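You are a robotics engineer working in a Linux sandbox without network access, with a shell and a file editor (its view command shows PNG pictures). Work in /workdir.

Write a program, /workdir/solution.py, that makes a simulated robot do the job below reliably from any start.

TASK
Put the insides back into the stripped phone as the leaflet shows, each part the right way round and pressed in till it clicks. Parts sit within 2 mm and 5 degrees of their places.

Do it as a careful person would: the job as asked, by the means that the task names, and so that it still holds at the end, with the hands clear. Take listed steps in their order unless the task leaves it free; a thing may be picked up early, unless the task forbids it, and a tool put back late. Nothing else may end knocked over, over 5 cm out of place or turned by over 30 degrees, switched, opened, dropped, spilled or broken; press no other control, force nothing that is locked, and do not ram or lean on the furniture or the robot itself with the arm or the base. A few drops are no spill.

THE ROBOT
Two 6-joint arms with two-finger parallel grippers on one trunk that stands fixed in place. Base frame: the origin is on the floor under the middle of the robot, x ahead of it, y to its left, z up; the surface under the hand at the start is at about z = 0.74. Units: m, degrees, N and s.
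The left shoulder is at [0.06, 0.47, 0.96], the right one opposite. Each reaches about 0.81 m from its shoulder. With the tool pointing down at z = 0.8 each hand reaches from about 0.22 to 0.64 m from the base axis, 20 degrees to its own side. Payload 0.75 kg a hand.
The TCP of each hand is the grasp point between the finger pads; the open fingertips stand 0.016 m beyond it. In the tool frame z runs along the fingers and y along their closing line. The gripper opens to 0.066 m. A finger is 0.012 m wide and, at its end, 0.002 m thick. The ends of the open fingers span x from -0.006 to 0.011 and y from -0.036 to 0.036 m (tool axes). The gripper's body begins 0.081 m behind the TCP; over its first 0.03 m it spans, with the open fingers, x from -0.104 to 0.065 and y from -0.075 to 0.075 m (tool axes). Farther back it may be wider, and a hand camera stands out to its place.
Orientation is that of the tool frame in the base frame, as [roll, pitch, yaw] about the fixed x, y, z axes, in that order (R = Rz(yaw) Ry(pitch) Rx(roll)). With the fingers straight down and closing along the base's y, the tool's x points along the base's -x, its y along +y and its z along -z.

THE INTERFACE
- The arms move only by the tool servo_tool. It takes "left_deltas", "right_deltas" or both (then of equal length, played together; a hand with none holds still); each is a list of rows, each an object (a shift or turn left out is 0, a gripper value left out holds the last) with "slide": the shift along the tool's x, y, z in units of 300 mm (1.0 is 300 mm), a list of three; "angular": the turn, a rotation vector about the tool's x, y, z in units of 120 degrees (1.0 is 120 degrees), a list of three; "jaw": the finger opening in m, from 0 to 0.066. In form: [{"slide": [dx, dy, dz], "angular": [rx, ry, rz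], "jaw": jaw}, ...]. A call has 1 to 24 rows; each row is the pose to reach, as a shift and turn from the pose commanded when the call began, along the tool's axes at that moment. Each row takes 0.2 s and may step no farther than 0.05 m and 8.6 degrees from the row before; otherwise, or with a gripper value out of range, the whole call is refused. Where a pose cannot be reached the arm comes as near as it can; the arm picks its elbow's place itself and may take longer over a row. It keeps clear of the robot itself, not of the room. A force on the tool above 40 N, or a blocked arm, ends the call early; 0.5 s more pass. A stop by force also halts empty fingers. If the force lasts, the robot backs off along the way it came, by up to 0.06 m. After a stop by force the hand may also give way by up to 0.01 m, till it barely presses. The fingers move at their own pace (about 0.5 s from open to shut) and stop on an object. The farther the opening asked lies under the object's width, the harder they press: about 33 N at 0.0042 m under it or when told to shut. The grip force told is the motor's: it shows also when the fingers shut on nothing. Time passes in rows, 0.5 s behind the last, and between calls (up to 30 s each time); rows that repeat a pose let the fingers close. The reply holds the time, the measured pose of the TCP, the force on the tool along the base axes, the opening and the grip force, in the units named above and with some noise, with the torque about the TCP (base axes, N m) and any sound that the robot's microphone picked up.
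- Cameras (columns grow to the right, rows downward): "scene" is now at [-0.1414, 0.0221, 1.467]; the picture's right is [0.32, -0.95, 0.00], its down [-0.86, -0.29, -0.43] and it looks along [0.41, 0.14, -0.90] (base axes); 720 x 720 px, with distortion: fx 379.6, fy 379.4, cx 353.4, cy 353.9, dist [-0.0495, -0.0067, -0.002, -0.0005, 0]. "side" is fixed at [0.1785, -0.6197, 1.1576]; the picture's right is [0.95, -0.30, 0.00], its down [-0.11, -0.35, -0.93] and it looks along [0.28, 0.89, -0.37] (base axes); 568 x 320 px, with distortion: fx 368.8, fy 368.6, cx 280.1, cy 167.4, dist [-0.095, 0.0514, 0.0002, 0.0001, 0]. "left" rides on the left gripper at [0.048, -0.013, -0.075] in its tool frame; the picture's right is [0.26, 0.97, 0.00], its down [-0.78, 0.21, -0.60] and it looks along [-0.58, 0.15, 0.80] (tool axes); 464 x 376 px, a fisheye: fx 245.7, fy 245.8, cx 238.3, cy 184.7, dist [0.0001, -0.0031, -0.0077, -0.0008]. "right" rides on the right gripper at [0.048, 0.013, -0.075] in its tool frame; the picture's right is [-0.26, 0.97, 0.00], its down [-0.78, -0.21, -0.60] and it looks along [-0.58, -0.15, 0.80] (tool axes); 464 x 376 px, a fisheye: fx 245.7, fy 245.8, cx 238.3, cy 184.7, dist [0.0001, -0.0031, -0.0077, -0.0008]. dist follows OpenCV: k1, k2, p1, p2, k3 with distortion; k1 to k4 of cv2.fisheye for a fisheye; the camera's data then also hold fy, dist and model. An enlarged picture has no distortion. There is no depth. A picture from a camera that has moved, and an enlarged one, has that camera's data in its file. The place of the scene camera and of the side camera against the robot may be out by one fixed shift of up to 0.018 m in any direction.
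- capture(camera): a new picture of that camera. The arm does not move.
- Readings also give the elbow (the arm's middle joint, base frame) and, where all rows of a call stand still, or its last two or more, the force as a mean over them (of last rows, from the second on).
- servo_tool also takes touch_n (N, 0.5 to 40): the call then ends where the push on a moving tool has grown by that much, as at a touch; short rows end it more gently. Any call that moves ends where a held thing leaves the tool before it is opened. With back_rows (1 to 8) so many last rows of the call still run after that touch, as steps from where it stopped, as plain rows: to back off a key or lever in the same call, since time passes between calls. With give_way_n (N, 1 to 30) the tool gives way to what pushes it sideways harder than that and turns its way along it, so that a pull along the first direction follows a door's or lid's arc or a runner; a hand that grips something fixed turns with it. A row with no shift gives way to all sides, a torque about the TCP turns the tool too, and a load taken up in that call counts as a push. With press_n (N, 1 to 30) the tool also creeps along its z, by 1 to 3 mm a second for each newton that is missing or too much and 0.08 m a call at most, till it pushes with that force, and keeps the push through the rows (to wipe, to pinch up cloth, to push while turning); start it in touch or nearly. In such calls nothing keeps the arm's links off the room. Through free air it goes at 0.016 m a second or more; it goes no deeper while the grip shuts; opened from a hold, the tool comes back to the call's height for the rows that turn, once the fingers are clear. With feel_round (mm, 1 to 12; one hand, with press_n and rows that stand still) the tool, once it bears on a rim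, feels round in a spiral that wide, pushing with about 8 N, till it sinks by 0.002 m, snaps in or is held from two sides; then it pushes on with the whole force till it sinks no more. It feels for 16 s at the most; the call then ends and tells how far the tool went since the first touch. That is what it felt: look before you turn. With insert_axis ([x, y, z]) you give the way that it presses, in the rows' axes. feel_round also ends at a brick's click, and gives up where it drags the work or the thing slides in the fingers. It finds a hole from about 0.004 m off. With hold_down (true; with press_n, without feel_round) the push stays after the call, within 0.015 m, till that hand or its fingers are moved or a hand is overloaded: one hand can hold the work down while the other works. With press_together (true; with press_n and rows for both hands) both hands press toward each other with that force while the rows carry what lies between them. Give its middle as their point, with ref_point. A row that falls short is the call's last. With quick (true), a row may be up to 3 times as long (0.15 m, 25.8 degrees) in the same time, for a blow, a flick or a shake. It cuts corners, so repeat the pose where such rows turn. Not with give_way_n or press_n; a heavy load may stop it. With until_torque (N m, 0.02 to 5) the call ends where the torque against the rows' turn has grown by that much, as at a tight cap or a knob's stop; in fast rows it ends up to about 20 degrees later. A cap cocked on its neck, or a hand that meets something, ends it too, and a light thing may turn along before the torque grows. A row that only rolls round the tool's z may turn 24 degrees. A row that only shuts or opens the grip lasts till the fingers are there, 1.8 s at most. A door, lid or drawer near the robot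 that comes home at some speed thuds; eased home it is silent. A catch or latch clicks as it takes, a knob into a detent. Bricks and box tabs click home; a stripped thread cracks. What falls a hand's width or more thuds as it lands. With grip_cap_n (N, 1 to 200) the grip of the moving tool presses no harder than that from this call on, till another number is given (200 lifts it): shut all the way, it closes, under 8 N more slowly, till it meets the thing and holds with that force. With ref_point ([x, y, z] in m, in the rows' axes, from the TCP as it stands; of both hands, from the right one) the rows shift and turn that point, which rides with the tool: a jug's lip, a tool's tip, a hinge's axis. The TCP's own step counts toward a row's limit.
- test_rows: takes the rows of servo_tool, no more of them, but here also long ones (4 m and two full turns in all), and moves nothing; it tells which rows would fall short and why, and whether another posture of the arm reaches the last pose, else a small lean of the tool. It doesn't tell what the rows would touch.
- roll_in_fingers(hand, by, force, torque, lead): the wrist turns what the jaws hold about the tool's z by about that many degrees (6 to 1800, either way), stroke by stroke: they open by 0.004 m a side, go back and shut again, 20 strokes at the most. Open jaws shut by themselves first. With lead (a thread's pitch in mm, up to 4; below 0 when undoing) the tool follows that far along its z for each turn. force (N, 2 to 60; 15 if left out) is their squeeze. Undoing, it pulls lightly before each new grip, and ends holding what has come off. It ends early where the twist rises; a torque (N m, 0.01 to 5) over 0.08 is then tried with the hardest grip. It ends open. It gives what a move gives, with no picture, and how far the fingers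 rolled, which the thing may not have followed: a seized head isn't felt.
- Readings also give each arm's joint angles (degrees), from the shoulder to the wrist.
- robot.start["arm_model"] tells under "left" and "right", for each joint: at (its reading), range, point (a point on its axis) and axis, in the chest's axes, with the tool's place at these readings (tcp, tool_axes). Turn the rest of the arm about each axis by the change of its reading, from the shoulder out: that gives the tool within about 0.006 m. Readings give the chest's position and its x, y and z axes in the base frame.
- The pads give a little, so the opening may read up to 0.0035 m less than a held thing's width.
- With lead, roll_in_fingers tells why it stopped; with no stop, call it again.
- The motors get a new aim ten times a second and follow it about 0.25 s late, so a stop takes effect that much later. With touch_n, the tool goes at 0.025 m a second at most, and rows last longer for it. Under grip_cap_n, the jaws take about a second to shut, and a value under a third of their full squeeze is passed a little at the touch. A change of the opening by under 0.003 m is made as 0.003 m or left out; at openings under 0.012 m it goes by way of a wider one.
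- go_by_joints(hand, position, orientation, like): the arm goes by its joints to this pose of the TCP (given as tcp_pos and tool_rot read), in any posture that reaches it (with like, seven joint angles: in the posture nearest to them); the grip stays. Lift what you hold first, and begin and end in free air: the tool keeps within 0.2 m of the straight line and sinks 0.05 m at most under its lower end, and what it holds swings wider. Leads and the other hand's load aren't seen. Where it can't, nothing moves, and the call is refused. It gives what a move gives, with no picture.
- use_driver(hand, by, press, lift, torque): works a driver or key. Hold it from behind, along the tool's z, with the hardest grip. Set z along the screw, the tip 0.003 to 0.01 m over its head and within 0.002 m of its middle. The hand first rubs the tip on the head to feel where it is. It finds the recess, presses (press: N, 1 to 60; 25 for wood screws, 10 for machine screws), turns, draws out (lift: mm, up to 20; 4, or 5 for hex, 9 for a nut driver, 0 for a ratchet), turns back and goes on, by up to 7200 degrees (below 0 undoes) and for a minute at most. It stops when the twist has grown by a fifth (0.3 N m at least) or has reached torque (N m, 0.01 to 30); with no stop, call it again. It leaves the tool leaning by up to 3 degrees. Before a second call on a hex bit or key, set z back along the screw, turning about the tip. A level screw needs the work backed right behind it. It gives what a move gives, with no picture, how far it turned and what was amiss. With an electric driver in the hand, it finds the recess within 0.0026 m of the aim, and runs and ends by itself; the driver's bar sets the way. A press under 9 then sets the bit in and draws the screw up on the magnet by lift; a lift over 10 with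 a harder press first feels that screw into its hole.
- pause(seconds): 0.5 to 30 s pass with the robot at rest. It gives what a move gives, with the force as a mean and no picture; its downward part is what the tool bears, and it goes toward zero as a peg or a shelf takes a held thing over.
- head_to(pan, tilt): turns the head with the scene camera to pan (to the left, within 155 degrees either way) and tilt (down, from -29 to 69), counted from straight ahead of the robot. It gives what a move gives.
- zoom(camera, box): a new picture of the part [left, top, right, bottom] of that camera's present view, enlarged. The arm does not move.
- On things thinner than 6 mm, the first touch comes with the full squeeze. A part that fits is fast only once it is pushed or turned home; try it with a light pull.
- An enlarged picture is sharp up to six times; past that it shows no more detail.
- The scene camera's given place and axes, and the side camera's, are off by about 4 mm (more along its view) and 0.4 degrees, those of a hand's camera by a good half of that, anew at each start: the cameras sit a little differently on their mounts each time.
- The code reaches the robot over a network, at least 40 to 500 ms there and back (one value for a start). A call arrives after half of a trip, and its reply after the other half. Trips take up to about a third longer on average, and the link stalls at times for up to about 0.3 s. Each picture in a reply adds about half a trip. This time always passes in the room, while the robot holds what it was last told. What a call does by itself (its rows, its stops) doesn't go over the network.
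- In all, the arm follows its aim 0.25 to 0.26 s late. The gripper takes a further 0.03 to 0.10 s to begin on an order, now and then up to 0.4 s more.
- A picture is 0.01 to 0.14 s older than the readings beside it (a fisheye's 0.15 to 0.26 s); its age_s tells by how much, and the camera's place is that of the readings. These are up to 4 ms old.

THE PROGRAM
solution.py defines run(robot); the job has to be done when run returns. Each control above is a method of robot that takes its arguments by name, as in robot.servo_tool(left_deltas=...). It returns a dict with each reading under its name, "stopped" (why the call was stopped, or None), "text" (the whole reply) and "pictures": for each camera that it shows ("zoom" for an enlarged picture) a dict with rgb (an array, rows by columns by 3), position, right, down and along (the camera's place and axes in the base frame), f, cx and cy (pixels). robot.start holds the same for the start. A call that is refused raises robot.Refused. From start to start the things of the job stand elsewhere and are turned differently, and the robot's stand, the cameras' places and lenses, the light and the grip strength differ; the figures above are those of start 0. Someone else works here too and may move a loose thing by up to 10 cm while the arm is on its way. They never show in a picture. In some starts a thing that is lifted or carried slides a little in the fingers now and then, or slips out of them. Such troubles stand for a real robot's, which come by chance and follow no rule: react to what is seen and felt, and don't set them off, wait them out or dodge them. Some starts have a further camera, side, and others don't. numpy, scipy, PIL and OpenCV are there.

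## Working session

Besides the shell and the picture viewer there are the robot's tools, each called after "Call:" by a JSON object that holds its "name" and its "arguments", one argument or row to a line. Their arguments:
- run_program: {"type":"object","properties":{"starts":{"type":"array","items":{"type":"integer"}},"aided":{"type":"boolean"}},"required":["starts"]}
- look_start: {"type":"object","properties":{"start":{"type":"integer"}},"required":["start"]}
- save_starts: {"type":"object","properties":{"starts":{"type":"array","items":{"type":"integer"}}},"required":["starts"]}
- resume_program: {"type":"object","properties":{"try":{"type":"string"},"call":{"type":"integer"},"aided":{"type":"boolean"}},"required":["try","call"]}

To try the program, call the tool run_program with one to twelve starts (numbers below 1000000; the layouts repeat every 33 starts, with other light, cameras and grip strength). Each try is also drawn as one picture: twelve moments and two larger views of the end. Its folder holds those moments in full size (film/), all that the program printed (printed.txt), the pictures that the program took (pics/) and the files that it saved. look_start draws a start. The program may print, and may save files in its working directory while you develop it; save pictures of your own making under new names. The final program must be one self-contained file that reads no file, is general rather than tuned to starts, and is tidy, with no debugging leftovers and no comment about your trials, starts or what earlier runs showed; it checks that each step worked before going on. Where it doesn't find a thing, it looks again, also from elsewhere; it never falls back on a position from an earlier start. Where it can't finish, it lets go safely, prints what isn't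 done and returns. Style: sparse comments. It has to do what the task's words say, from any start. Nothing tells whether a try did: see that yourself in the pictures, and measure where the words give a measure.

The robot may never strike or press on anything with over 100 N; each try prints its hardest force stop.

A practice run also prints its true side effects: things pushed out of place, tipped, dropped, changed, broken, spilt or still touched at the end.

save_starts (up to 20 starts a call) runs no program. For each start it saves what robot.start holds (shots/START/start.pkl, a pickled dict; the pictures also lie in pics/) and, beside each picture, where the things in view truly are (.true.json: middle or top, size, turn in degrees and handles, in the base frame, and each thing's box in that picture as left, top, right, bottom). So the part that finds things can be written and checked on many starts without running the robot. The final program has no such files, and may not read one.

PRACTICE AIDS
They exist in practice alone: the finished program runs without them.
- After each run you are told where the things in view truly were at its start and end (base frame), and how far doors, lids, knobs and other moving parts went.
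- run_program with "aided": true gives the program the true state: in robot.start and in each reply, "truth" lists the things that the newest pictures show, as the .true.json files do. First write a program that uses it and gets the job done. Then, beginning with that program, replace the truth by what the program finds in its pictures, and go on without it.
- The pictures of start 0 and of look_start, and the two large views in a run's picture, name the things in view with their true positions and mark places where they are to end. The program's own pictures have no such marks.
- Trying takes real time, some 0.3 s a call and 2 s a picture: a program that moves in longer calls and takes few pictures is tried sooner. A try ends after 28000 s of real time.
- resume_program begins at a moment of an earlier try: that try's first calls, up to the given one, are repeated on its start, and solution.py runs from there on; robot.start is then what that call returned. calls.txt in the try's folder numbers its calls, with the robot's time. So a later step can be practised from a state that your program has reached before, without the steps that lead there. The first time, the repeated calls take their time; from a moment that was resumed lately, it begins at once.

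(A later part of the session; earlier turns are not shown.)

```bash
cd /workdir && cat src/e_hand.py src/f_plan.py
```

```text
CLEAR = 34.0
PALM = np.array([(x, y, z) for x, half, z in ((108, 30, 97), (30, 75, 85), (-60, 75, 80), (-60, 45, 115),
                                              (-60, 45, 150), (-55, 45, 220), (55, 45, 220)) for y in (-half, 0, half)])


def spread(*groups):
    """A covariance from groups of deviations, each three lengths and then angles."""
    return np.diag(np.concatenate([np.r_[group[:3], np.radians(group[3:])] for group in groups]) ** 2)


# The readings' errors: the phone's pose, the six joints' zeros and the tip's pose; and their share that varies.
DOUBT = spread([12, 12, 12, 0.3, 0.3, 1] + 6 * [2], [2, 2, 2, 0.5, 0.5, 0.5])
PLAY = spread([0] * 6 + [0.05, 0.05, 0.05, 0.2, 0.05, 0.2], [0.4, 0.4, 0.4, 0.2, 0.2, 0.1])


def camera_pose(picture):
    axes = np.c_[picture["right"], picture["down"], picture["along"]]
    return pose(1000 * np.array(picture["position"]), Rotation.from_matrix(axes).as_matrix())


class Hand(Arm):
    """An arm with its camera, commanded in the phone's frame; sightings correct its readings."""

    def __init__(self, robot, hand):
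        super().__init__(robot, hand)
        self.lens = robot.start["pictures"][hand]
        self.mount, self.calibrated = inv(self.tip) @ camera_pose(self.lens), False
        self.frame, self.local, self.errors, self.doubt = np.eye(4), np.eye(4), np.zeros(18), DOUBT
        self.load = np.zeros((1, 3))

    def placed(self, q, errors):
        tip = self.links(q + errors[6:12])[0] @ untwist(errors[12:]) @ self.local
        return untwist(errors[:6]) @ inv(self.frame) @ tip

    def joints(self, T):
        tip = self.frame @ inv(untwist(self.errors[:6])) @ T
        return self.solve(tip @ inv(untwist(self.errors[12:]) @ self.local), self.errors[6:12])

    @property
    def place(self):
        return self.placed(self.q, self.errors)

    @property
    def camera(self):
        return self.place @ self.mount

    @property
    def holding(self):
        return self.width > 1.5 and self.squeeze > 4

    def slopes(self, W):
        """How a landmark at W seems to shift with each of the errors."""
        back = inv(self.place) @ W
        shifts = [twist(inv(W) @ self.placed(self.q, self.errors + d) @ back) for d in 1e-4 * np.eye(18)]
        return 1e4 * np.transpose(shifts)

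    def learn(self, W, seen, noise):
        """A Kalman update from a landmark at W; gives False where the sighting isn't credible."""
        J, off = self.slopes(W), twist(inv(seen) @ W)
        weight = inv(J @ (self.doubt + PLAY) @ J.T + noise)
        if off @ weight @ off > 60:
            return False
        self.errors = self.errors + self.doubt @ J.T @ weight @ off
        self.local = untwist((PLAY @ J.T @ weight @ off)[12:])
        self.doubt = self.doubt - self.doubt @ J.T @ weight @ J @ self.doubt + 0.1 * PLAY
        return True

    def correct(self, T):
        self.local = self.local @ inv(self.place) @ T

    def outward(self, point):
        out = (point - apply(inv(self.frame), self.shoulder)) * (1, 1, 0)
        return out / norm(out)

    def attainable(self, T, point=(0, 0, 0), spare=0.0, leans=range(55), sideways=False):
        """T, leant about a point of the tool as far as the arm needs, with that lean and the joints."""
        centre = apply(T, point)
        out = self.outward(centre)
        axis = np.cross(T[:3, 1] * np.sign(T[:3, 1] @ out) if sideways else out, (0, 0, 1))
        excess = norm(apply(self.frame @ T, self.wrist) - self.shoulder) - self.length
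        for lean in (lean for lean in leans if 6 * lean + 10 > excess):
            U = pose(centre, rot(np.radians(lean) * axis)) @ pose(-centre) @ T
            q = self.joints(pose(spare * out) @ U)
            if q is not None:
                return U, lean, q
        raise Setback("out of reach")

    def lifted(self, T, height=CLEAR):
        """T, raised till the hand and its load are clear of everything."""
        points = apply(T, np.vstack([PALM, self.load, np.zeros(3)]))
        deck = DECK[2] + 15 - self.frame[2, 3]
        floor = np.where(apply(self.frame, points)[:, 0] < DECK[0] / 2 + 15, max(deck, height), height)
        return flat(z=max(np.max(floor - points[:, 2]), 0)) @ T

    def overlooking(self, point, side, lean):
        """A pose from which the camera looks down on a point."""
        x, y, _ = -self.outward(point)
        T = flat(*point, np.degrees(np.arctan2(y, x)) + side) @ flat(-25, 0, 75)
        return self.attainable(T, (25, 0, -75), 15, range(lean, 55, 3))[0]

    def go(self, T, within=3.0):
        T, _, q = self.attainable(T)
        for _ in range(4):
            if np.abs(miss(T, self.place)).max() < within:
                break
            self.step(q - self.q)

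    def settle(self, T, within, point=(0, 0, 0)):
        """Creeps to T and leaves the joints slack there; tells whether something in the way bears the hand."""
        T, stalls, slack, clicks = self.links(self.attainable(T, point)[2])[0], 0, False, self.clicks
        for left in range(48, 0, -1):
            error = miss(T, self.tip, point)
            there = np.all(np.abs(error) < np.multiply(within, 1 + 0.2 * slack))
            if not there and stalls <= 3 and left > 2 and self.clicks == clicks:
                self.nudge(T, np.array(within), point)
                high = miss(T, self.tip, point)[2] < min(error[2] + 0.15, -within[2])
                stalls, slack = stalls + 1 if high and self.extra[1] > 0 else 0, False
            elif not slack:
                self.step(np.zeros(6))
                slack = True
            else:
                self.rest()
        return stalls > 3

    def rise(self, height=CLEAR):
        T = self.lifted(self.place, height)
        if T[2, 3] > self.place[2, 3] + 4:
            self.step(np.radians([0, -0.05, 0, 0, 0, 0]))
            self.go(T)

    def sweep(self, goal):
        """Goes by the joints, in short legs that keep over everything."""
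        legs = 1 + int(np.max(np.abs(goal - self.q) / (0.4, 0.25, 0.35, 0.5, 0.4, 1.1)))
        for q in np.linspace(self.q, goal, legs + 1)[1:-1]:
            T = self.placed(q, self.errors)
            q[1] -= (self.lifted(T, CLEAR + 6) - T)[2, 3] / norm(((self.frame @ T)[:3, 3] - self.shoulder)[:2])
            self.step(q - self.q)
        self.step(goal - self.q)

    def travel(self, T):
        self.rise()
        self.local = np.eye(4)
        T, _, goal = self.attainable(self.lifted(self.attainable(self.lifted(T))[0]))
        self.sweep(goal)
        self.go(T)

    def rest(self):
        if not self.still:
            self.read(self.robot.pause(seconds=0.5))
            self.still = True

    def jaw(self, opening, squeeze=15):
        rows = [{"jaw": float(np.clip(opening, 0, 66)) / 1000}] * (1 if opening > self.width else 2)
        self.read(self.robot.servo_tool(**{f"{self.hand}_deltas": rows}, grip_cap_n=squeeze))

    def let_go(self, opening):
        self.jaw(opening)
        self.load = np.zeros((1, 3))

    def view(self, points):
        """An enlarged picture round points given in the camera's frame."""
        r = np.hypot(points[:, 0], points[:, 1]) + 1e-9
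        uv = points[:, :2] * (np.arctan2(r, points[:, 2]) / r)[:, None] * self.lens["f"]
        uv += self.lens["cx"], self.lens["cy"]
        low = np.clip(uv.min(0), (30, 0), (390, 290))
        high = np.clip(uv.max(0), low + 36, (440, 340))
        return View(self.robot.zoom(camera=self.hand, box=[int(a) for a in (*low, *high)])["pictures"]["zoom"])

    def look(self, points):
        """A view of points in the phone's frame, with the fingers masked."""
        self.rest()
        view = self.view(apply(inv(self.camera), points))
        for side in (-1, 1):
            outline = np.vstack([finger(side, self.width, up) for up in (0, 65)])
            view.cover(apply(inv(self.mount), outline), 2 + 0.003 * view.f)
        return view

    def calibrate(self, stations):
        """Finds the camera's place against the fingertips from their outlines, before several backgrounds."""
        T, views, widths = inv(self.mount), [], []
        around = np.vstack([corners(20, 18, -6), corners(20, 26, 24)])
        for station in stations:
            self.travel(station)
            self.rest()
            views += [self.view(apply(T @ flat(0, side * self.width / 2), around)) for side in (-1, 1)]
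            widths.append(self.width)
        fit = max((Fit(views, finger_edges(np.mean(widths)), T @ flat(x, y, z), 3, (5, 5, 5, 0.1, 0.1, 0.1))
                   for x in (-2, 2) for y in (-2, 2) for z in (-6, -1, 4)), key=lambda fit: fit.quality)
        if fit.quality < 0.5:
            raise Setback("the fingertips aren't to be seen")
        self.mount = inv(fit.T)

    def feel(self, depth=20):
        """Sinks till something bears the hand."""
        T, stalls = self.place, 0
        while stalls < 2 and self.place[2, 3] > T[2, 3] - depth:
            z = self.place[2, 3]
            self.step(self.attainable(flat(z=z - 1.5 - T[2, 3]) @ T)[2] - self.q)
            stalls = stalls + 1 if self.place[2, 3] > z - 0.3 else 0

    def touch(self, T, point):
        """Sets a point of the tool down at pose T; gives the aim that holds it there, and the aim's change per N."""
        self.settle(flat(z=1.7) @ T, (0.6, 0.6, 0.8, 1.5, 1.5, 3), point)
        shift = miss(flat(z=-0.5) @ T, self.place, point)[:3]
        self.step(self.attainable(pose(shift) @ self.place, point)[2] - self.q)
        tip, axes, points = self.links(self.q)
        levers = np.cross(axes, apply(tip, point) - points) @ self.frame[:3, :3]
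        return self.q - self.sag, levers / np.c_[STIFFNESS]

    def push(self, T, point):
        """Bears straight down, harder till it clicks."""
        clicks, (rest, give) = self.clicks, self.touch(T, point)
        for force in range(8, 40, 3):
            aim, slid = rest - force * give[:, 2], norm(miss(T, self.place, point)[:2]) > 3.5
            if self.clicks > clicks or norm(self.force) > 34 or slid or not self.allows(aim):
                break
            self.command(aim, np.zeros(6))
        self.command(rest - 4 * give[:, 2], np.zeros(6))

    def drag(self, T, point, shift):
        """Bears down lightly and draws what lies under the point along by `shift`."""
        clicks, (rest, give) = self.clicks, self.touch(T, point)
        spring = inv(give.T @ (give * np.c_[STIFFNESS]))[:2, :2]
        force = np.array([0, 0, self.band[1] / give[1, 2] - 3])
        self.command(rest + give @ force, np.zeros(6))
        goal = apply(self.place, point)[:2] + shift
        for _ in range(25):
            left = goal - apply(self.place, point)[:2]
            if left @ shift < 0.1 * norm(shift) or norm(force[:2]) > 16 or self.clicks > clicks:
                break
            pull = spring @ left * min(0.8 / norm(left), 2)
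            force[:2] += pull * min(1.2 / norm(pull), 1)
            self.command(rest + give @ force, np.zeros(6))
        self.command(self.q - self.sag, np.zeros(6))


class Head:
    """The scene camera."""

    def __init__(self, robot):
        self.robot, self.lens, self.frame = robot, robot.start["pictures"]["scene"], np.eye(4)

    @property
    def camera(self):
        return inv(self.frame) @ camera_pose(self.lens)

    def face(self, point):
        x, y, z = apply(self.frame, point) - camera_pose(self.lens)[:3, 3]
        self.robot.head_to(pan=float(np.degrees(np.arctan2(y, x))),
                           tilt=float(min(np.degrees(np.arctan2(-z, np.hypot(x, y))), 68)))
        self.lens = self.robot.capture(camera="scene")["pictures"]["scene"]

    def look(self, points):
        P = apply(inv(self.camera), points)
        uv = self.lens["f"] * P[:, :2] / P[:, 2:] + (self.lens["cx"], self.lens["cy"])
        size = np.array(np.shape(self.lens["rgb"])[1::-1])
        low = np.clip(uv.min(0), 0, size - 60)
        high = np.clip(uv.max(0), low + 50, size - 1)
        return View(self.robot.zoom(camera="scene", box=[int(a) for a in (*low, *high)])["pictures"]["zoom"])


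def sight(eye, model, W, radius, views=None, others=(), **options):
    """Looks for a thing within `radius` mm of the pose W; gives the best fit, with its pose and score."""
    views = views or [eye.look(apply(W, model.window(radius)))]
    back = inv(eye.camera)
    fit = model.find(views, back @ W, radius, others=[(other, back @ T) for other, T in others], **options)
    fit.pose = eye.camera @ fit.T
    return fit


def along_sight(eye, W, z):
    """W, moved along the line of sight to the height z."""
    ray = (W - eye.camera)[:3, 3]
    return pose(ray * (z - W[2, 3]) / ray[2]) @ W
def block(name, W, berth=0):
    return W, *np.add(body(name)[:2], 2 * berth), W[2, 3] + height(name) + berth


# What the hand must keep out of, as (pose, width, length, top); the last stands for all behind the mat.
FIXTURES = [(flat(), 178, 100, RIBS), (flat(), 190, 112, -0.5), (flat(), 244, 26, -13), (flat(), 3000, 3000, MAT),
            *[(flat(0, 35.7 * side), 152, 2.6, RIM) for side in (-1, 1)],
            *[(flat(75 * side), 2.1, 74, RIM) for side in (-1, 1)], (flat(0, 650), 3000, 1000, 300)]


def overlap(points, obstacles, margin):
    """How far points have to be raised to clear the obstacles; negative where there is room under them."""
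    depth = -np.inf
    for T, w, h, top in obstacles:
        local = np.abs((points - T[:3, 3]) @ T[:3, :3])
        inside = (local[:, 0] < w / 2 + margin) & (local[:, 1] < h / 2 + margin)
        if inside.any():
            depth = max(depth, top - points[inside, 2].min())
    return depth


def hand_overlap(T, span, gap, obstacles):
    """The same for a hand at T whose fingers open by `gap` from `span`."""
    up, along, across = np.meshgrid([0, 1, 2, 4, 7, 12, 20, 30], np.linspace(0, 1, 7), np.linspace(0, 1, 4))
    inner, outer = span / 2 + 0.1 * up, (span + gap) / 2 + 1.6 + 0.47 * up
    points = np.stack([-5 - 0.19 * up + along * (10 + 0.54 * up), inner + across * (outer - inner), up], -1)
    fingers = np.vstack([points.reshape(-1, 3) * (1, side, 1) for side in (-1, 1)])
    return max(overlap(apply(T, fingers), obstacles, 0.3), overlap(apply(T, PALM), obstacles, 15) + 4)


class Grasp:
    """A way to hold a part; it leans away from the hand's camera, about the line of closing."""

    def __init__(self, name, yaw, lean, share):
        w, h, self.top = body(name)
        self.name, self.yaw, self.lean = name, yaw, lean
        self.span, length = (h, w) if yaw % 180 == 0 else (w, h)
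        self.offset = share * np.clip(length / 2 - 6, 0, 26)
        self.level = self.top - (3.2 if name in COVERS else 2.4) - max(lean - 20, 0) / 40
        self.cost = (max(lean - 10, 0) / 20) ** 2 + abs(lean - 10) / 100 + (self.offset / 20) ** 2
        corner = (self.offset + max(5 - lean / 6, 1), 0, 0)
        self.low = flat(yaw=yaw) @ pose(corner, rot((0, np.radians(lean), 0))) @ flat(-5)


SKEWS = (0, 2, 4, 6, 8, 10, 13, 16, 20, 25, 30)


def strain(q):
    """A cost for postures in which the arm is hard to steer: elbow or wrist nearly straight, roll at its end."""
    return (max(0.85 - q[2], 0) / 0.35) ** 2 + 4 * max(0.45 - abs(q[4]), 0) + 5 * (abs(q[5]) > 2.85)


class Move:
    """One hand's carrying of a part from `start` to `goal`, with a cost for how awkward it is."""

    def __init__(self, hand, grasp, start, goal, obstacles):
        self.hand, self.grasp, self.target = hand, grasp, goal
        taking, skew, first = hand.attainable(start @ grasp.low, spare=4, leans=SKEWS, sideways=True)
        uneven = grasp.span * np.sin(np.radians(skew))
        low = flat(z=-uneven / 2) @ inv(start) @ taking
        giving, tilt, last = hand.attainable(goal @ low, inv(low)[:3, 3], 4, SKEWS, sideways=True)
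        self.goal = giving @ inv(low)
        self.cost = (grasp.cost + (skew + tilt) * (0.1 + grasp.span / 100) + strain(first) + strain(last)
                     + 0.5 * (abs(first[5] - last[5]) > 3.3))
        wanted = hand_overlap(goal @ low, grasp.span, LET_GO, obstacles) + HEADROOM
        options = []
        for gap in (min(10, 66 - grasp.span), 5, 2.5):
            least = hand_overlap(start @ low, grasp.span - 2.4, gap + 2.4, obstacles)
            level = max(min(max(wanted, 0.3), grasp.level), least + 0.1)
            cost = (10 - gap) / 10 + max(level - grasp.level, 0) ** 2 + 20 * (level > grasp.top - 0.8)
            fall = (0.1 if goal[2, 3] > 0 or goal[2, 2] < 0.9 else 0.02) * max(wanted - level * goal[2, 2], 0) ** 2
            options.append((cost + fall, gap, level, level < least + 0.7))
        cost, self.gap, level, self.grounded = min(options)
        self.cost += cost + (level > grasp.level) * grasp.span / 40
        self.T = flat(z=level) @ low
        self.leeway = np.clip(grasp.top - level - 1.5, 1.3, 2) if self.grounded else 0.7


def best_move(hands, name, start, goal, obstacles, limit, failed=(), yaws=(0, 90, 180, 270)):
    """The cheapest move that costs less than `limit`, or None."""
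    best = None
    grasps = [Grasp(name, *way) for way in itertools.product(yaws, range(0, 51, 5), (0, 0.5, 1))]
    for grasp, hand in itertools.product(sorted(grasps, key=lambda grasp: grasp.cost), hands):
        if 3 < grasp.span < 60 and grasp.cost < limit:
            with suppress(Setback):
                move = Move(hand, grasp, start, goal, obstacles)
                move.cost += failed.count((hand, grasp.yaw))
                if move.cost < limit:
                    best, limit = move, move.cost
    return best
```

Call:
{"name": "run_program", "arguments": {
  "starts": [2000,2001,2002,2003,2004,2005,2006,2007,2008,2009,2010,2011],
  "aided": false
}}

```text
start 2000: the program ran to its end; ended at 1410 s after 1567 calls; force stops 0; side effects: none; picture: runs/069_start2000/film.png
truly, at the start (base frame, m): main board middle [0.398, 0.267, 0.757], turned -88.0 degrees; charging board middle [0.409, -0.063, 0.757], turned -92.0 degrees; earpiece middle [0.395, 0.353, 0.757], turned -88.0 degrees; front camera middle [0.396, 0.317, 0.758], turned -88.0 degrees; main camera middle [0.319, 0.255, 0.759], turned -88.0 degrees; wide camera middle [0.315, 0.345, 0.758], turned -88.0 degrees; zoom camera middle [0.317, 0.3, 0.758], turned 2.0 degrees; loudspeaker middle [0.329, -0.063, 0.757], turned -92.0 degrees; vibration motor middle [0.328, -0.108, 0.757], turned -2.0 degrees; phone battery middle [0.407, -0.137, 0.757], turned -92.0 degrees; board shield middle [0.478, 0.27, 0.756], turned -88.0 degrees; speaker cover middle [0.326, -0.152, 0.756], turned -92.0 degrees; charging coil middle [0.476, 0.34, 0.756], turned -88.0 degrees; stripped phone frame middle [0.444, 0.081, 0.766], turned -89.0 degrees; short parts rest middle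 [0.373, -0.11, 0.749], turned -92.0 degrees; long parts rest middle [0.397, 0.303, 0.749], turned -88.0 degrees
truly, at the end (base frame, m): main board middle [0.433, 0.125, 0.767], turned -89.0 degrees; charging board middle [0.444, 0.013, 0.767], turned -89.0 degrees; earpiece middle [0.443, 0.149, 0.767], turned -89.0 degrees; front camera middle [0.42, 0.148, 0.768], turned -88.0 degrees; main camera middle [0.466, 0.146, 0.769], turned -88.0 degrees; wide camera middle [0.467, 0.13, 0.768], turned -89.0 degrees; zoom camera middle [0.467, 0.115, 0.768], turned -90.0 degrees; loudspeaker middle [0.429, 0.027, 0.767], turned -89.0 degrees; vibration motor middle [0.463, 0.028, 0.767], turned -89.0 degrees; phone battery middle [0.443, 0.071, 0.767], turned -89.0 degrees; board shield middle [0.433, 0.125, 0.77], turned -89.0 degrees; speaker cover middle [0.444, 0.021, 0.77], turned -89.0 degrees; charging coil middle [0.443, 0.071, 0.77], turned -89.0 degrees; yellow lead middle [0.324, -0.497, 0.744]; yellow slim plug middle [0.433, -0.45, 0.746], turned -89.0 degrees; green lead middle [0.321, -0.351, 0.744]
All parts have clicked in.

start 2001: the program ran to its end; ended at 1901 s after 1773 calls; force stops 0; side effects: none; picture: runs/069_start2001/film.png
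truly, at the start (base frame, m): main board middle [0.46, 0.294, 0.758], turned -92.0 degrees; charging board middle [0.506, -0.044, 0.758], turned -91.0 degrees; earpiece middle [0.462, 0.38, 0.758], turned -92.0 degrees; front camera middle [0.461, 0.344, 0.758], turned -92.0 degrees; main camera middle [0.379, 0.288, 0.759], turned -92.0 degrees; wide camera middle [0.382, 0.378, 0.759], turned -92.0 degrees; zoom camera middle [0.381, 0.333, 0.759], turned -2.0 degrees; loudspeaker middle [0.426, -0.046, 0.758], turned -91.0 degrees; vibration motor middle [0.425, -0.091, 0.758], turned -1.0 degrees; phone battery middle [0.504, -0.118, 0.758], turned -91.0 degrees; board shield middle [0.54, 0.292, 0.757], turned -92.0 degrees; speaker cover middle [0.424, -0.135, 0.757], turned -91.0 degrees; charging coil middle [0.542, 0.362, 0.757], turned -92.0 degrees; short parts rest middle [0.47, -0.092, 0.749], turned -91.0 degrees; stripped phone frame middle [0.503, 0.118, 0.767], turned -88.0 degrees; long parts rest middle [0.461, 0.33, 0.749], turned -92.0 degrees
truly, at the end (base frame, m): main board middle [0.49, 0.163, 0.768], turned -88.0 degrees; charging board middle [0.504, 0.051, 0.768], turned -88.0 degrees; earpiece middle [0.5, 0.187, 0.768], turned -86.0 degrees; front camera middle [0.477, 0.186, 0.768], turned -88.0 degrees; main camera middle [0.524, 0.184, 0.769], turned -87.0 degrees; wide camera middle [0.524, 0.168, 0.769], turned -87.0 degrees; zoom camera middle [0.525, 0.154, 0.769], turned -88.0 degrees; loudspeaker middle [0.489, 0.065, 0.768], turned -88.0 degrees; vibration motor middle [0.523, 0.066, 0.768], turned -88.0 degrees; phone battery middle [0.502, 0.109, 0.768], turned -88.0 degrees; board shield middle [0.49, 0.163, 0.77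], turned -88.0 degrees; speaker cover middle [0.504, 0.059, 0.77], turned -87.0 degrees; charging coil middle [0.502, 0.109, 0.771], turned -88.0 degrees; yellow lead middle [0.395, -0.462, 0.745]; green lead middle [0.39, -0.316, 0.745]; yellow wide plug middle [0.508, -0.502, 0.747], turned -88.0 degrees
loudspeaker: the fingers aren't round it
All parts have clicked in.

start 2002: the program ran to its end; ended at 1365 s after 1570 calls; force stops 0; side effects: none; picture: runs/069_start2002/film.png
truly, at the start (base frame, m): main board middle [0.49, 0.29, 0.749], turned -83.0 degrees; charging board middle [0.523, -0.044, 0.749], turned -87.0 degrees; earpiece middle [0.479, 0.376, 0.75], turned -83.0 degrees; front camera middle [0.484, 0.34, 0.75], turned -83.0 degrees; main camera middle [0.411, 0.272, 0.751], turned -83.0 degrees; wide camera middle [0.401, 0.361, 0.751], turned -83.0 degrees; zoom camera middle [0.406, 0.317, 0.751], turned 7.0 degrees; loudspeaker middle [0.443, -0.051, 0.749], turned -87.0 degrees; vibration motor middle [0.445, -0.096, 0.749], turned 3.0 degrees; phone battery middle [0.526, -0.118, 0.75], turned -87.0 degrees; board shield middle [0.569, 0.3, 0.748], turned -83.0 degrees; speaker cover middle [0.447, -0.14, 0.748], turned -87.0 degrees; charging coil middle [0.561, 0.369, 0.748], turned -83.0 degrees; long parts rest middle [0.485, 0.326, 0.741], turned -83.0 degrees; stripped phone frame middle [0.503, 0.128, 0.758], turned -87.0 degrees; short parts rest middle [0.49, -0.094, 0.741], turned -87.0 degrees
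truly, at the end (base frame, m): main board middle [0.49, 0.173, 0.759], turned -87.0 degrees; charging board middle [0.505, 0.061, 0.759], turned -87.0 degrees; earpiece middle [0.499, 0.197, 0.76], turned -87.0 degrees; front camera middle [0.476, 0.195, 0.76], turned -87.0 degrees; main camera middle [0.523, 0.194, 0.761], turned -87.0 degrees; wide camera middle [0.524, 0.178, 0.761], turned -87.0 degrees; zoom camera middle [0.524, 0.164, 0.761], turned -86.0 degrees; loudspeaker middle [0.489, 0.074, 0.759], turned -87.0 degrees; vibration motor middle [0.523, 0.076, 0.759], turned -87.0 degrees; phone battery middle [0.502, 0.119, 0.76], turned -87.0 degrees; board shield middle [0.49, 0.173, 0.762], turned -87.0 degrees; speaker cover middle [0.505, 0.069, 0.762], turned -87.0 degrees; charging coil middle [0.502, 0.119, 0.763], turned -87.0 degrees; yellow lead middle [0.401, -0.453, 0.737]; green lead middle [0.394, -0.308, 0.737]; yellow wide plug middle [0.514, -0.492, 0.739], turned -87.0 degrees
charging board: it has to be taken another way
All parts have clicked in.

start 2003: the program ran to its end; ended at 1616 s after 1545 calls; force stops 0; side effects: none; picture: runs/069_start2003/film.png
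truly, at the start (base frame, m): main board middle [0.369, 0.258, 0.763], turned -83.0 degrees; charging board middle [0.407, -0.063, 0.763], turned -95.0 degrees; earpiece middle [0.358, 0.343, 0.763], turned -83.0 degrees; front camera middle [0.363, 0.307, 0.764], turned -83.0 degrees; main camera middle [0.291, 0.239, 0.765], turned -83.0 degrees; wide camera middle [0.28, 0.328, 0.764], turned -83.0 degrees; zoom camera middle [0.285, 0.284, 0.764], turned 7.0 degrees; loudspeaker middle [0.327, -0.058, 0.763], turned -95.0 degrees; vibration motor middle [0.323, -0.103, 0.763], turned -5.0 degrees; phone battery middle [0.4, -0.136, 0.763], turned -95.0 degrees; board shield middle [0.448, 0.267, 0.762], turned -83.0 degrees; speaker cover middle [0.319, -0.147, 0.762], turned -95.0 degrees; charging coil middle [0.44, 0.337, 0.762], turned -83.0 degrees; stripped phone frame middle [0.411, 0.092, 0.772], turned -90.0 degrees; short parts rest middle [0.368, -0.107, 0.755], turned -95.0 degrees; long parts rest middle [0.365, 0.293, 0.755], turned -83.0 degrees
truly, at the end (base frame, m): main board middle [0.4, 0.137, 0.773], turned -89.0 degrees; charging board middle [0.41, 0.025, 0.773], turned -90.0 degrees; earpiece middle [0.41, 0.161, 0.774], turned -89.0 degrees; front camera middle [0.387, 0.16, 0.774], turned -91.0 degrees; main camera middle [0.434, 0.157, 0.775], turned -90.0 degrees; wide camera middle [0.434, 0.141, 0.775], turned -90.0 degrees; zoom camera middle [0.434, 0.127, 0.775], turned -90.0 degrees; loudspeaker middle [0.395, 0.039, 0.773], turned -90.0 degrees; vibration motor middle [0.429, 0.039, 0.773], turned -90.0 degrees; phone battery middle [0.41, 0.083, 0.773], turned -90.0 degrees; board shield middle [0.4, 0.137, 0.776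], turned -90.0 degrees; speaker cover middle [0.41, 0.033, 0.776], turned -90.0 degrees; charging coil middle [0.41, 0.083, 0.776], turned -90.0 degrees; yellow lead middle [0.282, -0.483, 0.75]; yellow slim plug middle [0.392, -0.438, 0.752], turned -90.0 degrees; yellow wide plug middle [0.393, -0.528, 0.753], turned -90.0 degrees
All parts have clicked in.

start 2004: the program ran to its end; ended at 2026 s after 1784 calls; force stops 0; side effects: none; picture: runs/069_start2004/film.png
truly, at the start (base frame, m): main board middle [0.524, 0.324, 0.748], turned -79.0 degrees; charging board middle [0.588, -0.018, 0.748], turned -94.0 degrees; earpiece middle [0.507, 0.408, 0.748], turned -79.0 degrees; main camera middle [0.447, 0.299, 0.75], turned -79.0 degrees; wide camera middle [0.429, 0.387, 0.749], turned -79.0 degrees; zoom camera middle [0.438, 0.343, 0.749], turned 11.0 degrees; loudspeaker middle [0.508, -0.015, 0.748], turned -94.0 degrees; vibration motor middle [0.505, -0.06, 0.748], turned -4.0 degrees; phone battery middle [0.583, -0.092, 0.748], turned -94.0 degrees; board shield middle [0.602, 0.339, 0.747], turned -79.0 degrees; speaker cover middle [0.502, -0.104, 0.747], turned -94.0 degrees; charging coil middle [0.588, 0.408, 0.747], turned -79.0 degrees; yellow lead middle [0.466, -0.431, 0.735]; yellow wide plug middle [0.58, -0.469, 0.738], turned -86.0 degrees; yellow slim plug middle [0.573, -0.379, 0.737], turned -86.0 degrees; green lead middle [0.457, -0.286, 0.735]
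truly, at the end (base frame, m): main board middle [0.546, 0.196, 0.758], turned -86.0 degrees; charging board middle [0.563, 0.084, 0.758], turned -86.0 degrees; earpiece middle [0.556, 0.22, 0.758], turned -85.0 degrees; front camera middle [0.533, 0.218, 0.759], turned -86.0 degrees; main camera middle [0.579, 0.218, 0.76], turned -87.0 degrees; wide camera middle [0.58, 0.202, 0.759], turned -86.0 degrees; zoom camera middle [0.581, 0.187, 0.759], turned -86.0 degrees; loudspeaker middle [0.547, 0.097, 0.758], turned -87.0 degrees; vibration motor middle [0.581, 0.1, 0.758], turned -86.0 degrees; phone battery middle [0.559, 0.142, 0.758], turned -86.0 degrees; board shield middle [0.546, 0.196, 0.761], turned -86.0 degrees; speaker cover middle [0.563, 0.092, 0.761], turned -87.0 degrees; charging coil middle [0.559, 0.142, 0.761], turned -87.0 degrees; yellow lead middle [0.466, -0.431, 0.735]; long parts rest middle [0.517, 0.359, 0.74], turned -79.0 degrees; green lead middle [0.457, -0.286, 0.735]
earpiece: it has slipped out
earpiece: stopped (left hand): the held thing left the tool; the commanded pose is now the measured one
All parts have clicked in.

start 2005: the program ran to its end; ended at 1423 s after 1550 calls; force stops 0; side effects: none; picture: runs/069_start2005/film.png
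truly, at the start (base frame, m): main board middle [0.54, 0.229, 0.757], turned -89.0 degrees; charging board middle [0.512, -0.113, 0.757], turned -94.0 degrees; earpiece middle [0.539, 0.315, 0.757], turned -89.0 degrees; front camera middle [0.54, 0.279, 0.758], turned -89.0 degrees; main camera middle [0.46, 0.219, 0.759], turned -89.0 degrees; wide camera middle [0.459, 0.309, 0.758], turned -89.0 degrees; zoom camera middle [0.46, 0.264, 0.758], turned 1.0 degrees; loudspeaker middle [0.432, -0.11, 0.757], turned -94.0 degrees; vibration motor middle [0.428, -0.155, 0.757], turned -4.0 degrees; phone battery middle [0.506, -0.187, 0.757], turned -94.0 degrees; board shield middle [0.62, 0.23, 0.756], turned -89.0 degrees; speaker cover middle [0.425, -0.199, 0.756], turned -94.0 degrees; charging coil middle [0.619, 0.3, 0.756], turned -89.0 degrees; short parts rest middle [0.473, -0.158, 0.749], turned -94.0 degrees; stripped phone frame middle [0.532, 0.061, 0.766], turned -94.0 degrees; long parts rest middle [0.54, 0.265, 0.749], turned -89.0 degrees
truly, at the end (base frame, m): main board middle [0.525, 0.106, 0.767], turned -94.0 degrees; charging board middle [0.526, -0.006, 0.767], turned -94.0 degrees; earpiece middle [0.538, 0.129, 0.767], turned -94.0 degrees; front camera middle [0.515, 0.131, 0.768], turned -95.0 degrees; main camera middle [0.561, 0.124, 0.769], turned -94.0 degrees; wide camera middle [0.56, 0.108, 0.768], turned -94.0 degrees; zoom camera middle [0.558, 0.093, 0.768], turned -94.0 degrees; loudspeaker middle [0.512, 0.009, 0.767], turned -94.0 degrees; vibration motor middle [0.546, 0.006, 0.767], turned -95.0 degrees; phone battery middle [0.531, 0.051, 0.767], turned -94.0 degrees; board shield middle [0.525, 0.106, 0.77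], turned -94.0 degrees; speaker cover middle [0.527, 0.001, 0.77], turned -94.0 degrees; charging coil middle [0.531, 0.051, 0.77], turned -95.0 degrees; yellow lead middle [0.358, -0.502, 0.744]; green lead middle [0.37, -0.357, 0.744]; yellow slim plug middle [0.472, -0.466, 0.746], turned -94.0 degrees
All parts have clicked in.

start 2006: the program ran to its end; ended at 1785 s after 1428 calls; force stops 0; side effects: none; picture: runs/069_start2006/film.png
truly, at the start (base frame, m): main board middle [0.407, 0.295, 0.762], turned -83.0 degrees; charging board middle [0.428, -0.03, 0.762], turned -78.0 degrees; earpiece middle [0.397, 0.381, 0.762], turned -83.0 degrees; front camera middle [0.401, 0.345, 0.763], turned -83.0 degrees; main camera middle [0.329, 0.276, 0.764], turned -83.0 degrees; wide camera middle [0.318, 0.366, 0.763], turned -83.0 degrees; zoom camera middle [0.324, 0.321, 0.763], turned 7.0 degrees; loudspeaker middle [0.351, -0.05, 0.762], turned -78.0 degrees; vibration motor middle [0.36, -0.094, 0.762], turned 12.0 degrees; phone battery middle [0.444, -0.103, 0.762], turned -78.0 degrees; board shield middle [0.487, 0.305, 0.761], turned -83.0 degrees; speaker cover middle [0.369, -0.137, 0.761], turned -78.0 degrees; charging coil middle [0.478, 0.375, 0.761], turned -83.0 degrees; stripped phone frame middle [0.419, 0.125, 0.771], turned -88.0 degrees; short parts rest middle [0.404, -0.085, 0.754], turned -78.0 degrees; long parts rest middle [0.403, 0.331, 0.754], turned -83.0 degrees
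truly, at the end (base frame, m): main board middle [0.407, 0.17, 0.772], turned -88.0 degrees; charging board middle [0.421, 0.059, 0.772], turned -88.0 degrees; earpiece middle [0.417, 0.194, 0.773], turned -89.0 degrees; front camera middle [0.394, 0.193, 0.773], turned -89.0 degrees; main camera middle [0.441, 0.191, 0.774], turned -88.0 degrees; wide camera middle [0.441, 0.175, 0.774], turned -88.0 degrees; zoom camera middle [0.442, 0.161, 0.774], turned -87.0 degrees; loudspeaker middle [0.405, 0.072, 0.772], turned -88.0 degrees; vibration motor middle [0.439, 0.073, 0.772], turned -88.0 degrees; phone battery middle [0.419, 0.116, 0.772], turned -88.0 degrees; board shield middle [0.407, 0.17, 0.775], turned -88.0 degrees; speaker cover middle [0.42, 0.066, 0.775], turned -88.0 degrees; charging coil middle [0.419, 0.116, 0.775], turned -88.0 degrees; yellow lead middle [0.309, -0.454, 0.749]; yellow wide plug middle [0.421, -0.495, 0.752], turned -88.0 degrees; yellow slim plug middle [0.417, -0.405, 0.751], turned -88.0 degrees
front camera: stopped (left hand): the held thing left the tool; the commanded pose is now the measured one
All parts have clicked in.

start 2007: the program ran to its end; ended at 2828 s after 2434 calls; force stops 0; side effects: none; picture: runs/069_start2007/film.png
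truly, at the start (base frame, m): main board middle [0.579, 0.276, 0.751], turned -87.0 degrees; charging board middle [0.598, -0.045, 0.751], turned -99.0 degrees; earpiece middle [0.574, 0.362, 0.751], turned -87.0 degrees; main camera middle [0.5, 0.263, 0.753], turned -87.0 degrees; wide camera middle [0.494, 0.352, 0.752], turned -87.0 degrees; zoom camera middle [0.497, 0.308, 0.752], turned 3.0 degrees; loudspeaker middle [0.518, -0.036, 0.751], turned -99.0 degrees; vibration motor middle [0.511, -0.08, 0.751], turned -9.0 degrees; phone battery middle [0.587, -0.118, 0.751], turned -99.0 degrees; board shield middle [0.659, 0.281, 0.75], turned -87.0 degrees; speaker cover middle [0.505, -0.124, 0.75], turned -99.0 degrees; charging coil middle [0.655, 0.351, 0.75], turned -87.0 degrees; short parts rest middle [0.556, -0.087, 0.743], turned -99.0 degrees; stripped phone frame middle [0.604, 0.106, 0.76], turned -88.0 degrees; long parts rest middle [0.577, 0.312, 0.743], turned -87.0 degrees; green lead middle [0.488, -0.328, 0.738]
truly, at the end (base frame, m): main board middle [0.592, 0.151, 0.761], turned -88.0 degrees; charging board middle [0.605, 0.039, 0.761], turned -88.0 degrees; earpiece middle [0.601, 0.175, 0.762], turned -88.0 degrees; front camera middle [0.578, 0.174, 0.762], turned -88.0 degrees; main camera middle [0.625, 0.172, 0.763], turned -88.0 degrees; wide camera middle [0.625, 0.156, 0.763], turned -88.0 degrees; zoom camera middle [0.626, 0.141, 0.763], turned -88.0 degrees; loudspeaker middle [0.589, 0.053, 0.761], turned -89.0 degrees; vibration motor middle [0.623, 0.054, 0.761], turned -88.0 degrees; phone battery middle [0.603, 0.097, 0.761], turned -88.0 degrees; board shield middle [0.592, 0.151, 0.764], turned -88.0 degrees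; speaker cover middle [0.604, 0.047, 0.764], turned -87.0 degrees; charging coil middle [0.603, 0.097, 0.764], turned -89.0 degrees; yellow lead middle [0.493, -0.473, 0.738]; green lead middle [0.488, -0.328, 0.738]; yellow slim plug middle [0.601, -0.425, 0.74], turned -88.0 degrees
front camera: it isn't where it was
front camera: it isn't where it was
front camera: it isn't where it was
vibration motor: it isn't where it was
All parts have clicked in.

start 2008: the program ran to its end; ended at 1620 s after 1619 calls; force stops 0; side effects: none; picture: runs/069_start2008/film.png
truly, at the start (base frame, m): main board middle [0.399, 0.305, 0.758], turned -88.0 degrees; charging board middle [0.41, -0.033, 0.758], turned -90.0 degrees; earpiece middle [0.396, 0.39, 0.759], turned -88.0 degrees; front camera middle [0.397, 0.354, 0.759], turned -88.0 degrees; main camera middle [0.319, 0.293, 0.76], turned -88.0 degrees; wide camera middle [0.316, 0.383, 0.76], turned -88.0 degrees; zoom camera middle [0.317, 0.338, 0.76], turned 2.0 degrees; loudspeaker middle [0.33, -0.036, 0.758], turned -90.0 degrees; vibration motor middle [0.33, -0.081, 0.758], turned 0.0 degrees; phone battery middle [0.41, -0.107, 0.759], turned -90.0 degrees; board shield middle [0.479, 0.308, 0.757], turned -88.0 degrees; speaker cover middle [0.33, -0.125, 0.757], turned -90.0 degrees; charging coil middle [0.476, 0.377, 0.757], turned -88.0 degrees; short parts rest middle [0.375, -0.081, 0.75], turned -90.0 degrees; stripped phone frame middle [0.442, 0.123, 0.767], turned -91.0 degrees; long parts rest middle [0.397, 0.341, 0.75], turned -88.0 degrees
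truly, at the end (base frame, m): main board middle [0.432, 0.169, 0.768], turned -91.0 degrees; charging board middle [0.44, 0.057, 0.768], turned -91.0 degrees; earpiece middle [0.443, 0.192, 0.769], turned -92.0 degrees; front camera middle [0.42, 0.193, 0.769], turned -92.0 degrees; main camera middle [0.467, 0.188, 0.77], turned -91.0 degrees; wide camera middle [0.467, 0.172, 0.77], turned -90.0 degrees; zoom camera middle [0.466, 0.158, 0.77], turned -91.0 degrees; loudspeaker middle [0.425, 0.071, 0.768], turned -91.0 degrees; vibration motor middle [0.459, 0.07, 0.768], turned -91.0 degrees; phone battery middle [0.441, 0.114, 0.769], turned -91.0 degrees; board shield middle [0.432, 0.169, 0.771], turned -91.0 degrees; speaker cover middle [0.44, 0.064, 0.771], turned -91.0 degrees; charging coil middle [0.441, 0.114, 0.772], turned -91.0 degrees; yellow lead middle [0.301, -0.449, 0.746]; yellow wide plug middle [0.411, -0.496, 0.748], turned -91.0 degrees; yellow slim plug middle [0.412, -0.406, 0.748], turned -91.0 degrees
All parts have clicked in.

start 2009: the program ran to its end; ended at 1924 s after 1594 calls; force stops 0; side effects: none; picture: runs/069_start2009/film.png
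truly, at the start (base frame, m): main board middle [0.407, 0.336, 0.756], turned -85.0 degrees; charging board middle [0.444, 0.0, 0.756], turned -90.0 degrees; earpiece middle [0.4, 0.422, 0.756], turned -85.0 degrees; front camera middle [0.403, 0.386, 0.757], turned -85.0 degrees; main camera middle [0.328, 0.321, 0.758], turned -85.0 degrees; wide camera middle [0.321, 0.411, 0.757], turned -85.0 degrees; zoom camera middle [0.325, 0.366, 0.757], turned 5.0 degrees; loudspeaker middle [0.364, -0.003, 0.756], turned -90.0 degrees; vibration motor middle [0.364, -0.048, 0.756], turned 0.0 degrees; phone battery middle [0.444, -0.074, 0.756], turned -90.0 degrees; board shield middle [0.487, 0.343, 0.755], turned -85.0 degrees; speaker cover middle [0.364, -0.092, 0.755], turned -90.0 degrees; charging coil middle [0.481, 0.413, 0.755], turned -85.0 degrees; short parts rest middle [0.409, -0.048, 0.748], turned -90.0 degrees; stripped phone frame middle [0.449, 0.164, 0.765], turned -83.0 degrees; long parts rest middle [0.404, 0.372, 0.748], turned -85.0 degrees
truly, at the end (base frame, m): main board middle [0.433, 0.208, 0.766], turned -84.0 degrees; charging board middle [0.455, 0.098, 0.766], turned -84.0 degrees; earpiece middle [0.441, 0.232, 0.767], turned -85.0 degrees; front camera middle [0.418, 0.23, 0.767], turned -83.0 degrees; main camera middle [0.465, 0.232, 0.768], turned -83.0 degrees; wide camera middle [0.467, 0.216, 0.768], turned -83.0 degrees; zoom camera middle [0.468, 0.201, 0.768], turned -83.0 degrees; loudspeaker middle [0.439, 0.11, 0.766], turned -84.0 degrees; vibration motor middle [0.473, 0.114, 0.766], turned -84.0 degrees; phone battery middle [0.449, 0.155, 0.766], turned -83.0 degrees; board shield middle [0.433, 0.208, 0.769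], turned -83.0 degrees; speaker cover middle [0.455, 0.105, 0.769], turned -84.0 degrees; charging coil middle [0.449, 0.155, 0.769], turned -83.0 degrees; yellow lead middle [0.385, -0.422, 0.743]; long parts rest middle [0.404, 0.372, 0.748], turned -85.0 degrees; yellow wide plug middle [0.5, -0.454, 0.746], turned -83.0 degrees
vibration motor: it lies beside its seat
All parts have clicked in.

start 2010: the program ran to its end; ended at 1320 s after 1426 calls; force stops 0; side effects: none; picture: runs/069_start2010/film.png
truly, at the start (base frame, m): main board middle [0.439, 0.414, 0.761], turned -88.0 degrees; charging board middle [0.479, 0.062, 0.761], turned -84.0 degrees; earpiece middle [0.436, 0.5, 0.761], turned -88.0 degrees; front camera middle [0.437, 0.464, 0.762], turned -88.0 degrees; main camera middle [0.36, 0.402, 0.763], turned -88.0 degrees; wide camera middle [0.356, 0.492, 0.762], turned -88.0 degrees; zoom camera middle [0.358, 0.447, 0.762], turned 2.0 degrees; loudspeaker middle [0.4, 0.05, 0.761], turned -84.0 degrees; vibration motor middle [0.405, 0.006, 0.761], turned 6.0 degrees; phone battery middle [0.487, -0.011, 0.761], turned -84.0 degrees; board shield middle [0.519, 0.417, 0.76], turned -88.0 degrees; speaker cover middle [0.41, -0.038, 0.76], turned -84.0 degrees; charging coil middle [0.516, 0.487, 0.76], turned -88.0 degrees; short parts rest middle [0.45, 0.011, 0.753], turned -84.0 degrees; green lead middle [0.344, -0.205, 0.748]; green slim plug middle [0.452, -0.156, 0.75], turned -88.0 degrees
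truly, at the end (base frame, m): main board middle [0.446, 0.274, 0.771], turned -88.0 degrees; charging board middle [0.46, 0.162, 0.771], turned -87.0 degrees; earpiece middle [0.456, 0.297, 0.771], turned -88.0 degrees; front camera middle [0.433, 0.297, 0.772], turned -88.0 degrees; main camera middle [0.479, 0.295, 0.773], turned -88.0 degrees; wide camera middle [0.48, 0.279, 0.772], turned -88.0 degrees; zoom camera middle [0.481, 0.264, 0.772], turned -87.0 degrees; loudspeaker middle [0.444, 0.175, 0.771], turned -88.0 degrees; vibration motor middle [0.478, 0.177, 0.771], turned -88.0 degrees; phone battery middle [0.458, 0.219, 0.771], turned -88.0 degrees; board shield middle [0.446, 0.274, 0.774], turned -87.0 degrees; speaker cover middle [0.459, 0.169, 0.774], turned -88.0 degrees; charging coil middle [0.458, 0.219, 0.774], turned -88.0 degrees; long parts rest middle [0.438, 0.45, 0.753], turned -88.0 degrees; yellow lead middle [0.349, -0.35, 0.748]; yellow wide plug middle [0.461, -0.391, 0.751], turned -88.0 degrees
All parts have clicked in.

start 2011: the program ran to its end; ended at 1361 s after 1397 calls; force stops 0; side effects: none; picture: runs/069_start2011/film.png
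truly, at the start (base frame, m): main board middle [0.451, 0.196, 0.758], turned -92.0 degrees; charging board middle [0.408, -0.146, 0.758], turned -98.0 degrees; earpiece middle [0.455, 0.282, 0.758], turned -92.0 degrees; front camera middle [0.453, 0.246, 0.758], turned -92.0 degrees; main camera middle [0.371, 0.19, 0.759], turned -92.0 degrees; wide camera middle [0.375, 0.28, 0.759], turned -92.0 degrees; zoom camera middle [0.373, 0.235, 0.759], turned -2.0 degrees; loudspeaker middle [0.329, -0.137, 0.758], turned -98.0 degrees; vibration motor middle [0.322, -0.182, 0.758], turned -8.0 degrees; phone battery middle [0.397, -0.219, 0.758], turned -98.0 degrees; board shield middle [0.531, 0.193, 0.757], turned -92.0 degrees; speaker cover middle [0.316, -0.226, 0.757], turned -98.0 degrees; charging coil middle [0.534, 0.263, 0.757], turned -92.0 degrees; long parts rest middle [0.453, 0.232, 0.749], turned -92.0 degrees; stripped phone frame middle [0.439, 0.027, 0.767], turned -96.0 degrees; short parts rest middle [0.367, -0.189, 0.749], turned -98.0 degrees
truly, at the end (base frame, m): main board middle [0.434, 0.073, 0.768], turned -96.0 degrees; charging board middle [0.431, -0.039, 0.768], turned -96.0 degrees; earpiece middle [0.447, 0.095, 0.768], turned -97.0 degrees; front camera middle [0.424, 0.098, 0.768], turned -96.0 degrees; main camera middle [0.47, 0.089, 0.769], turned -96.0 degrees; wide camera middle [0.468, 0.073, 0.769], turned -96.0 degrees; zoom camera middle [0.466, 0.059, 0.769], turned -96.0 degrees; loudspeaker middle [0.418, -0.024, 0.768], turned -97.0 degrees; vibration motor middle [0.452, -0.027, 0.768], turned -96.0 degrees; phone battery middle [0.437, 0.018, 0.768], turned -96.0 degrees; board shield middle [0.434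, 0.073, 0.77], turned -96.0 degrees; speaker cover middle [0.432, -0.032, 0.77], turned -97.0 degrees; charging coil middle [0.437, 0.018, 0.771], turned -96.0 degrees; yellow slim plug middle [0.361, -0.498, 0.747], turned -96.0 degrees; green wide plug middle [0.368, -0.443, 0.747], turned -96.0 degrees; yellow lead middle [0.246, -0.53, 0.745]
All parts have clicked in.
```

```bash
cd /workdir && cp solution.py bak/solution069.py; ls runs/069_start2007 runs/069_start2007/film | head -40; ls runs/069_start2007/pics | wc -l; head -3 runs/069_start2007/calls.txt | cut -c1-300; grep -l -i "thud" runs/069_*/*.txt
```

```text
runs/069_start2007:
calls.txt
film
film.png
pics
printed.txt
solution.py

runs/069_start2007/film:
00_0s.png
01_66s.png
02_142s.png
03_270s.png
04_523s.png
05_714s.png
06_976s.png
07_1334s.png
08_1819s.png
09_2124s.png
10_2488s.png
11_2828s.png
802
1 1.2 s go_by_joints
2 2.5 s go_by_joints
3 3.9 s go_by_joints
```

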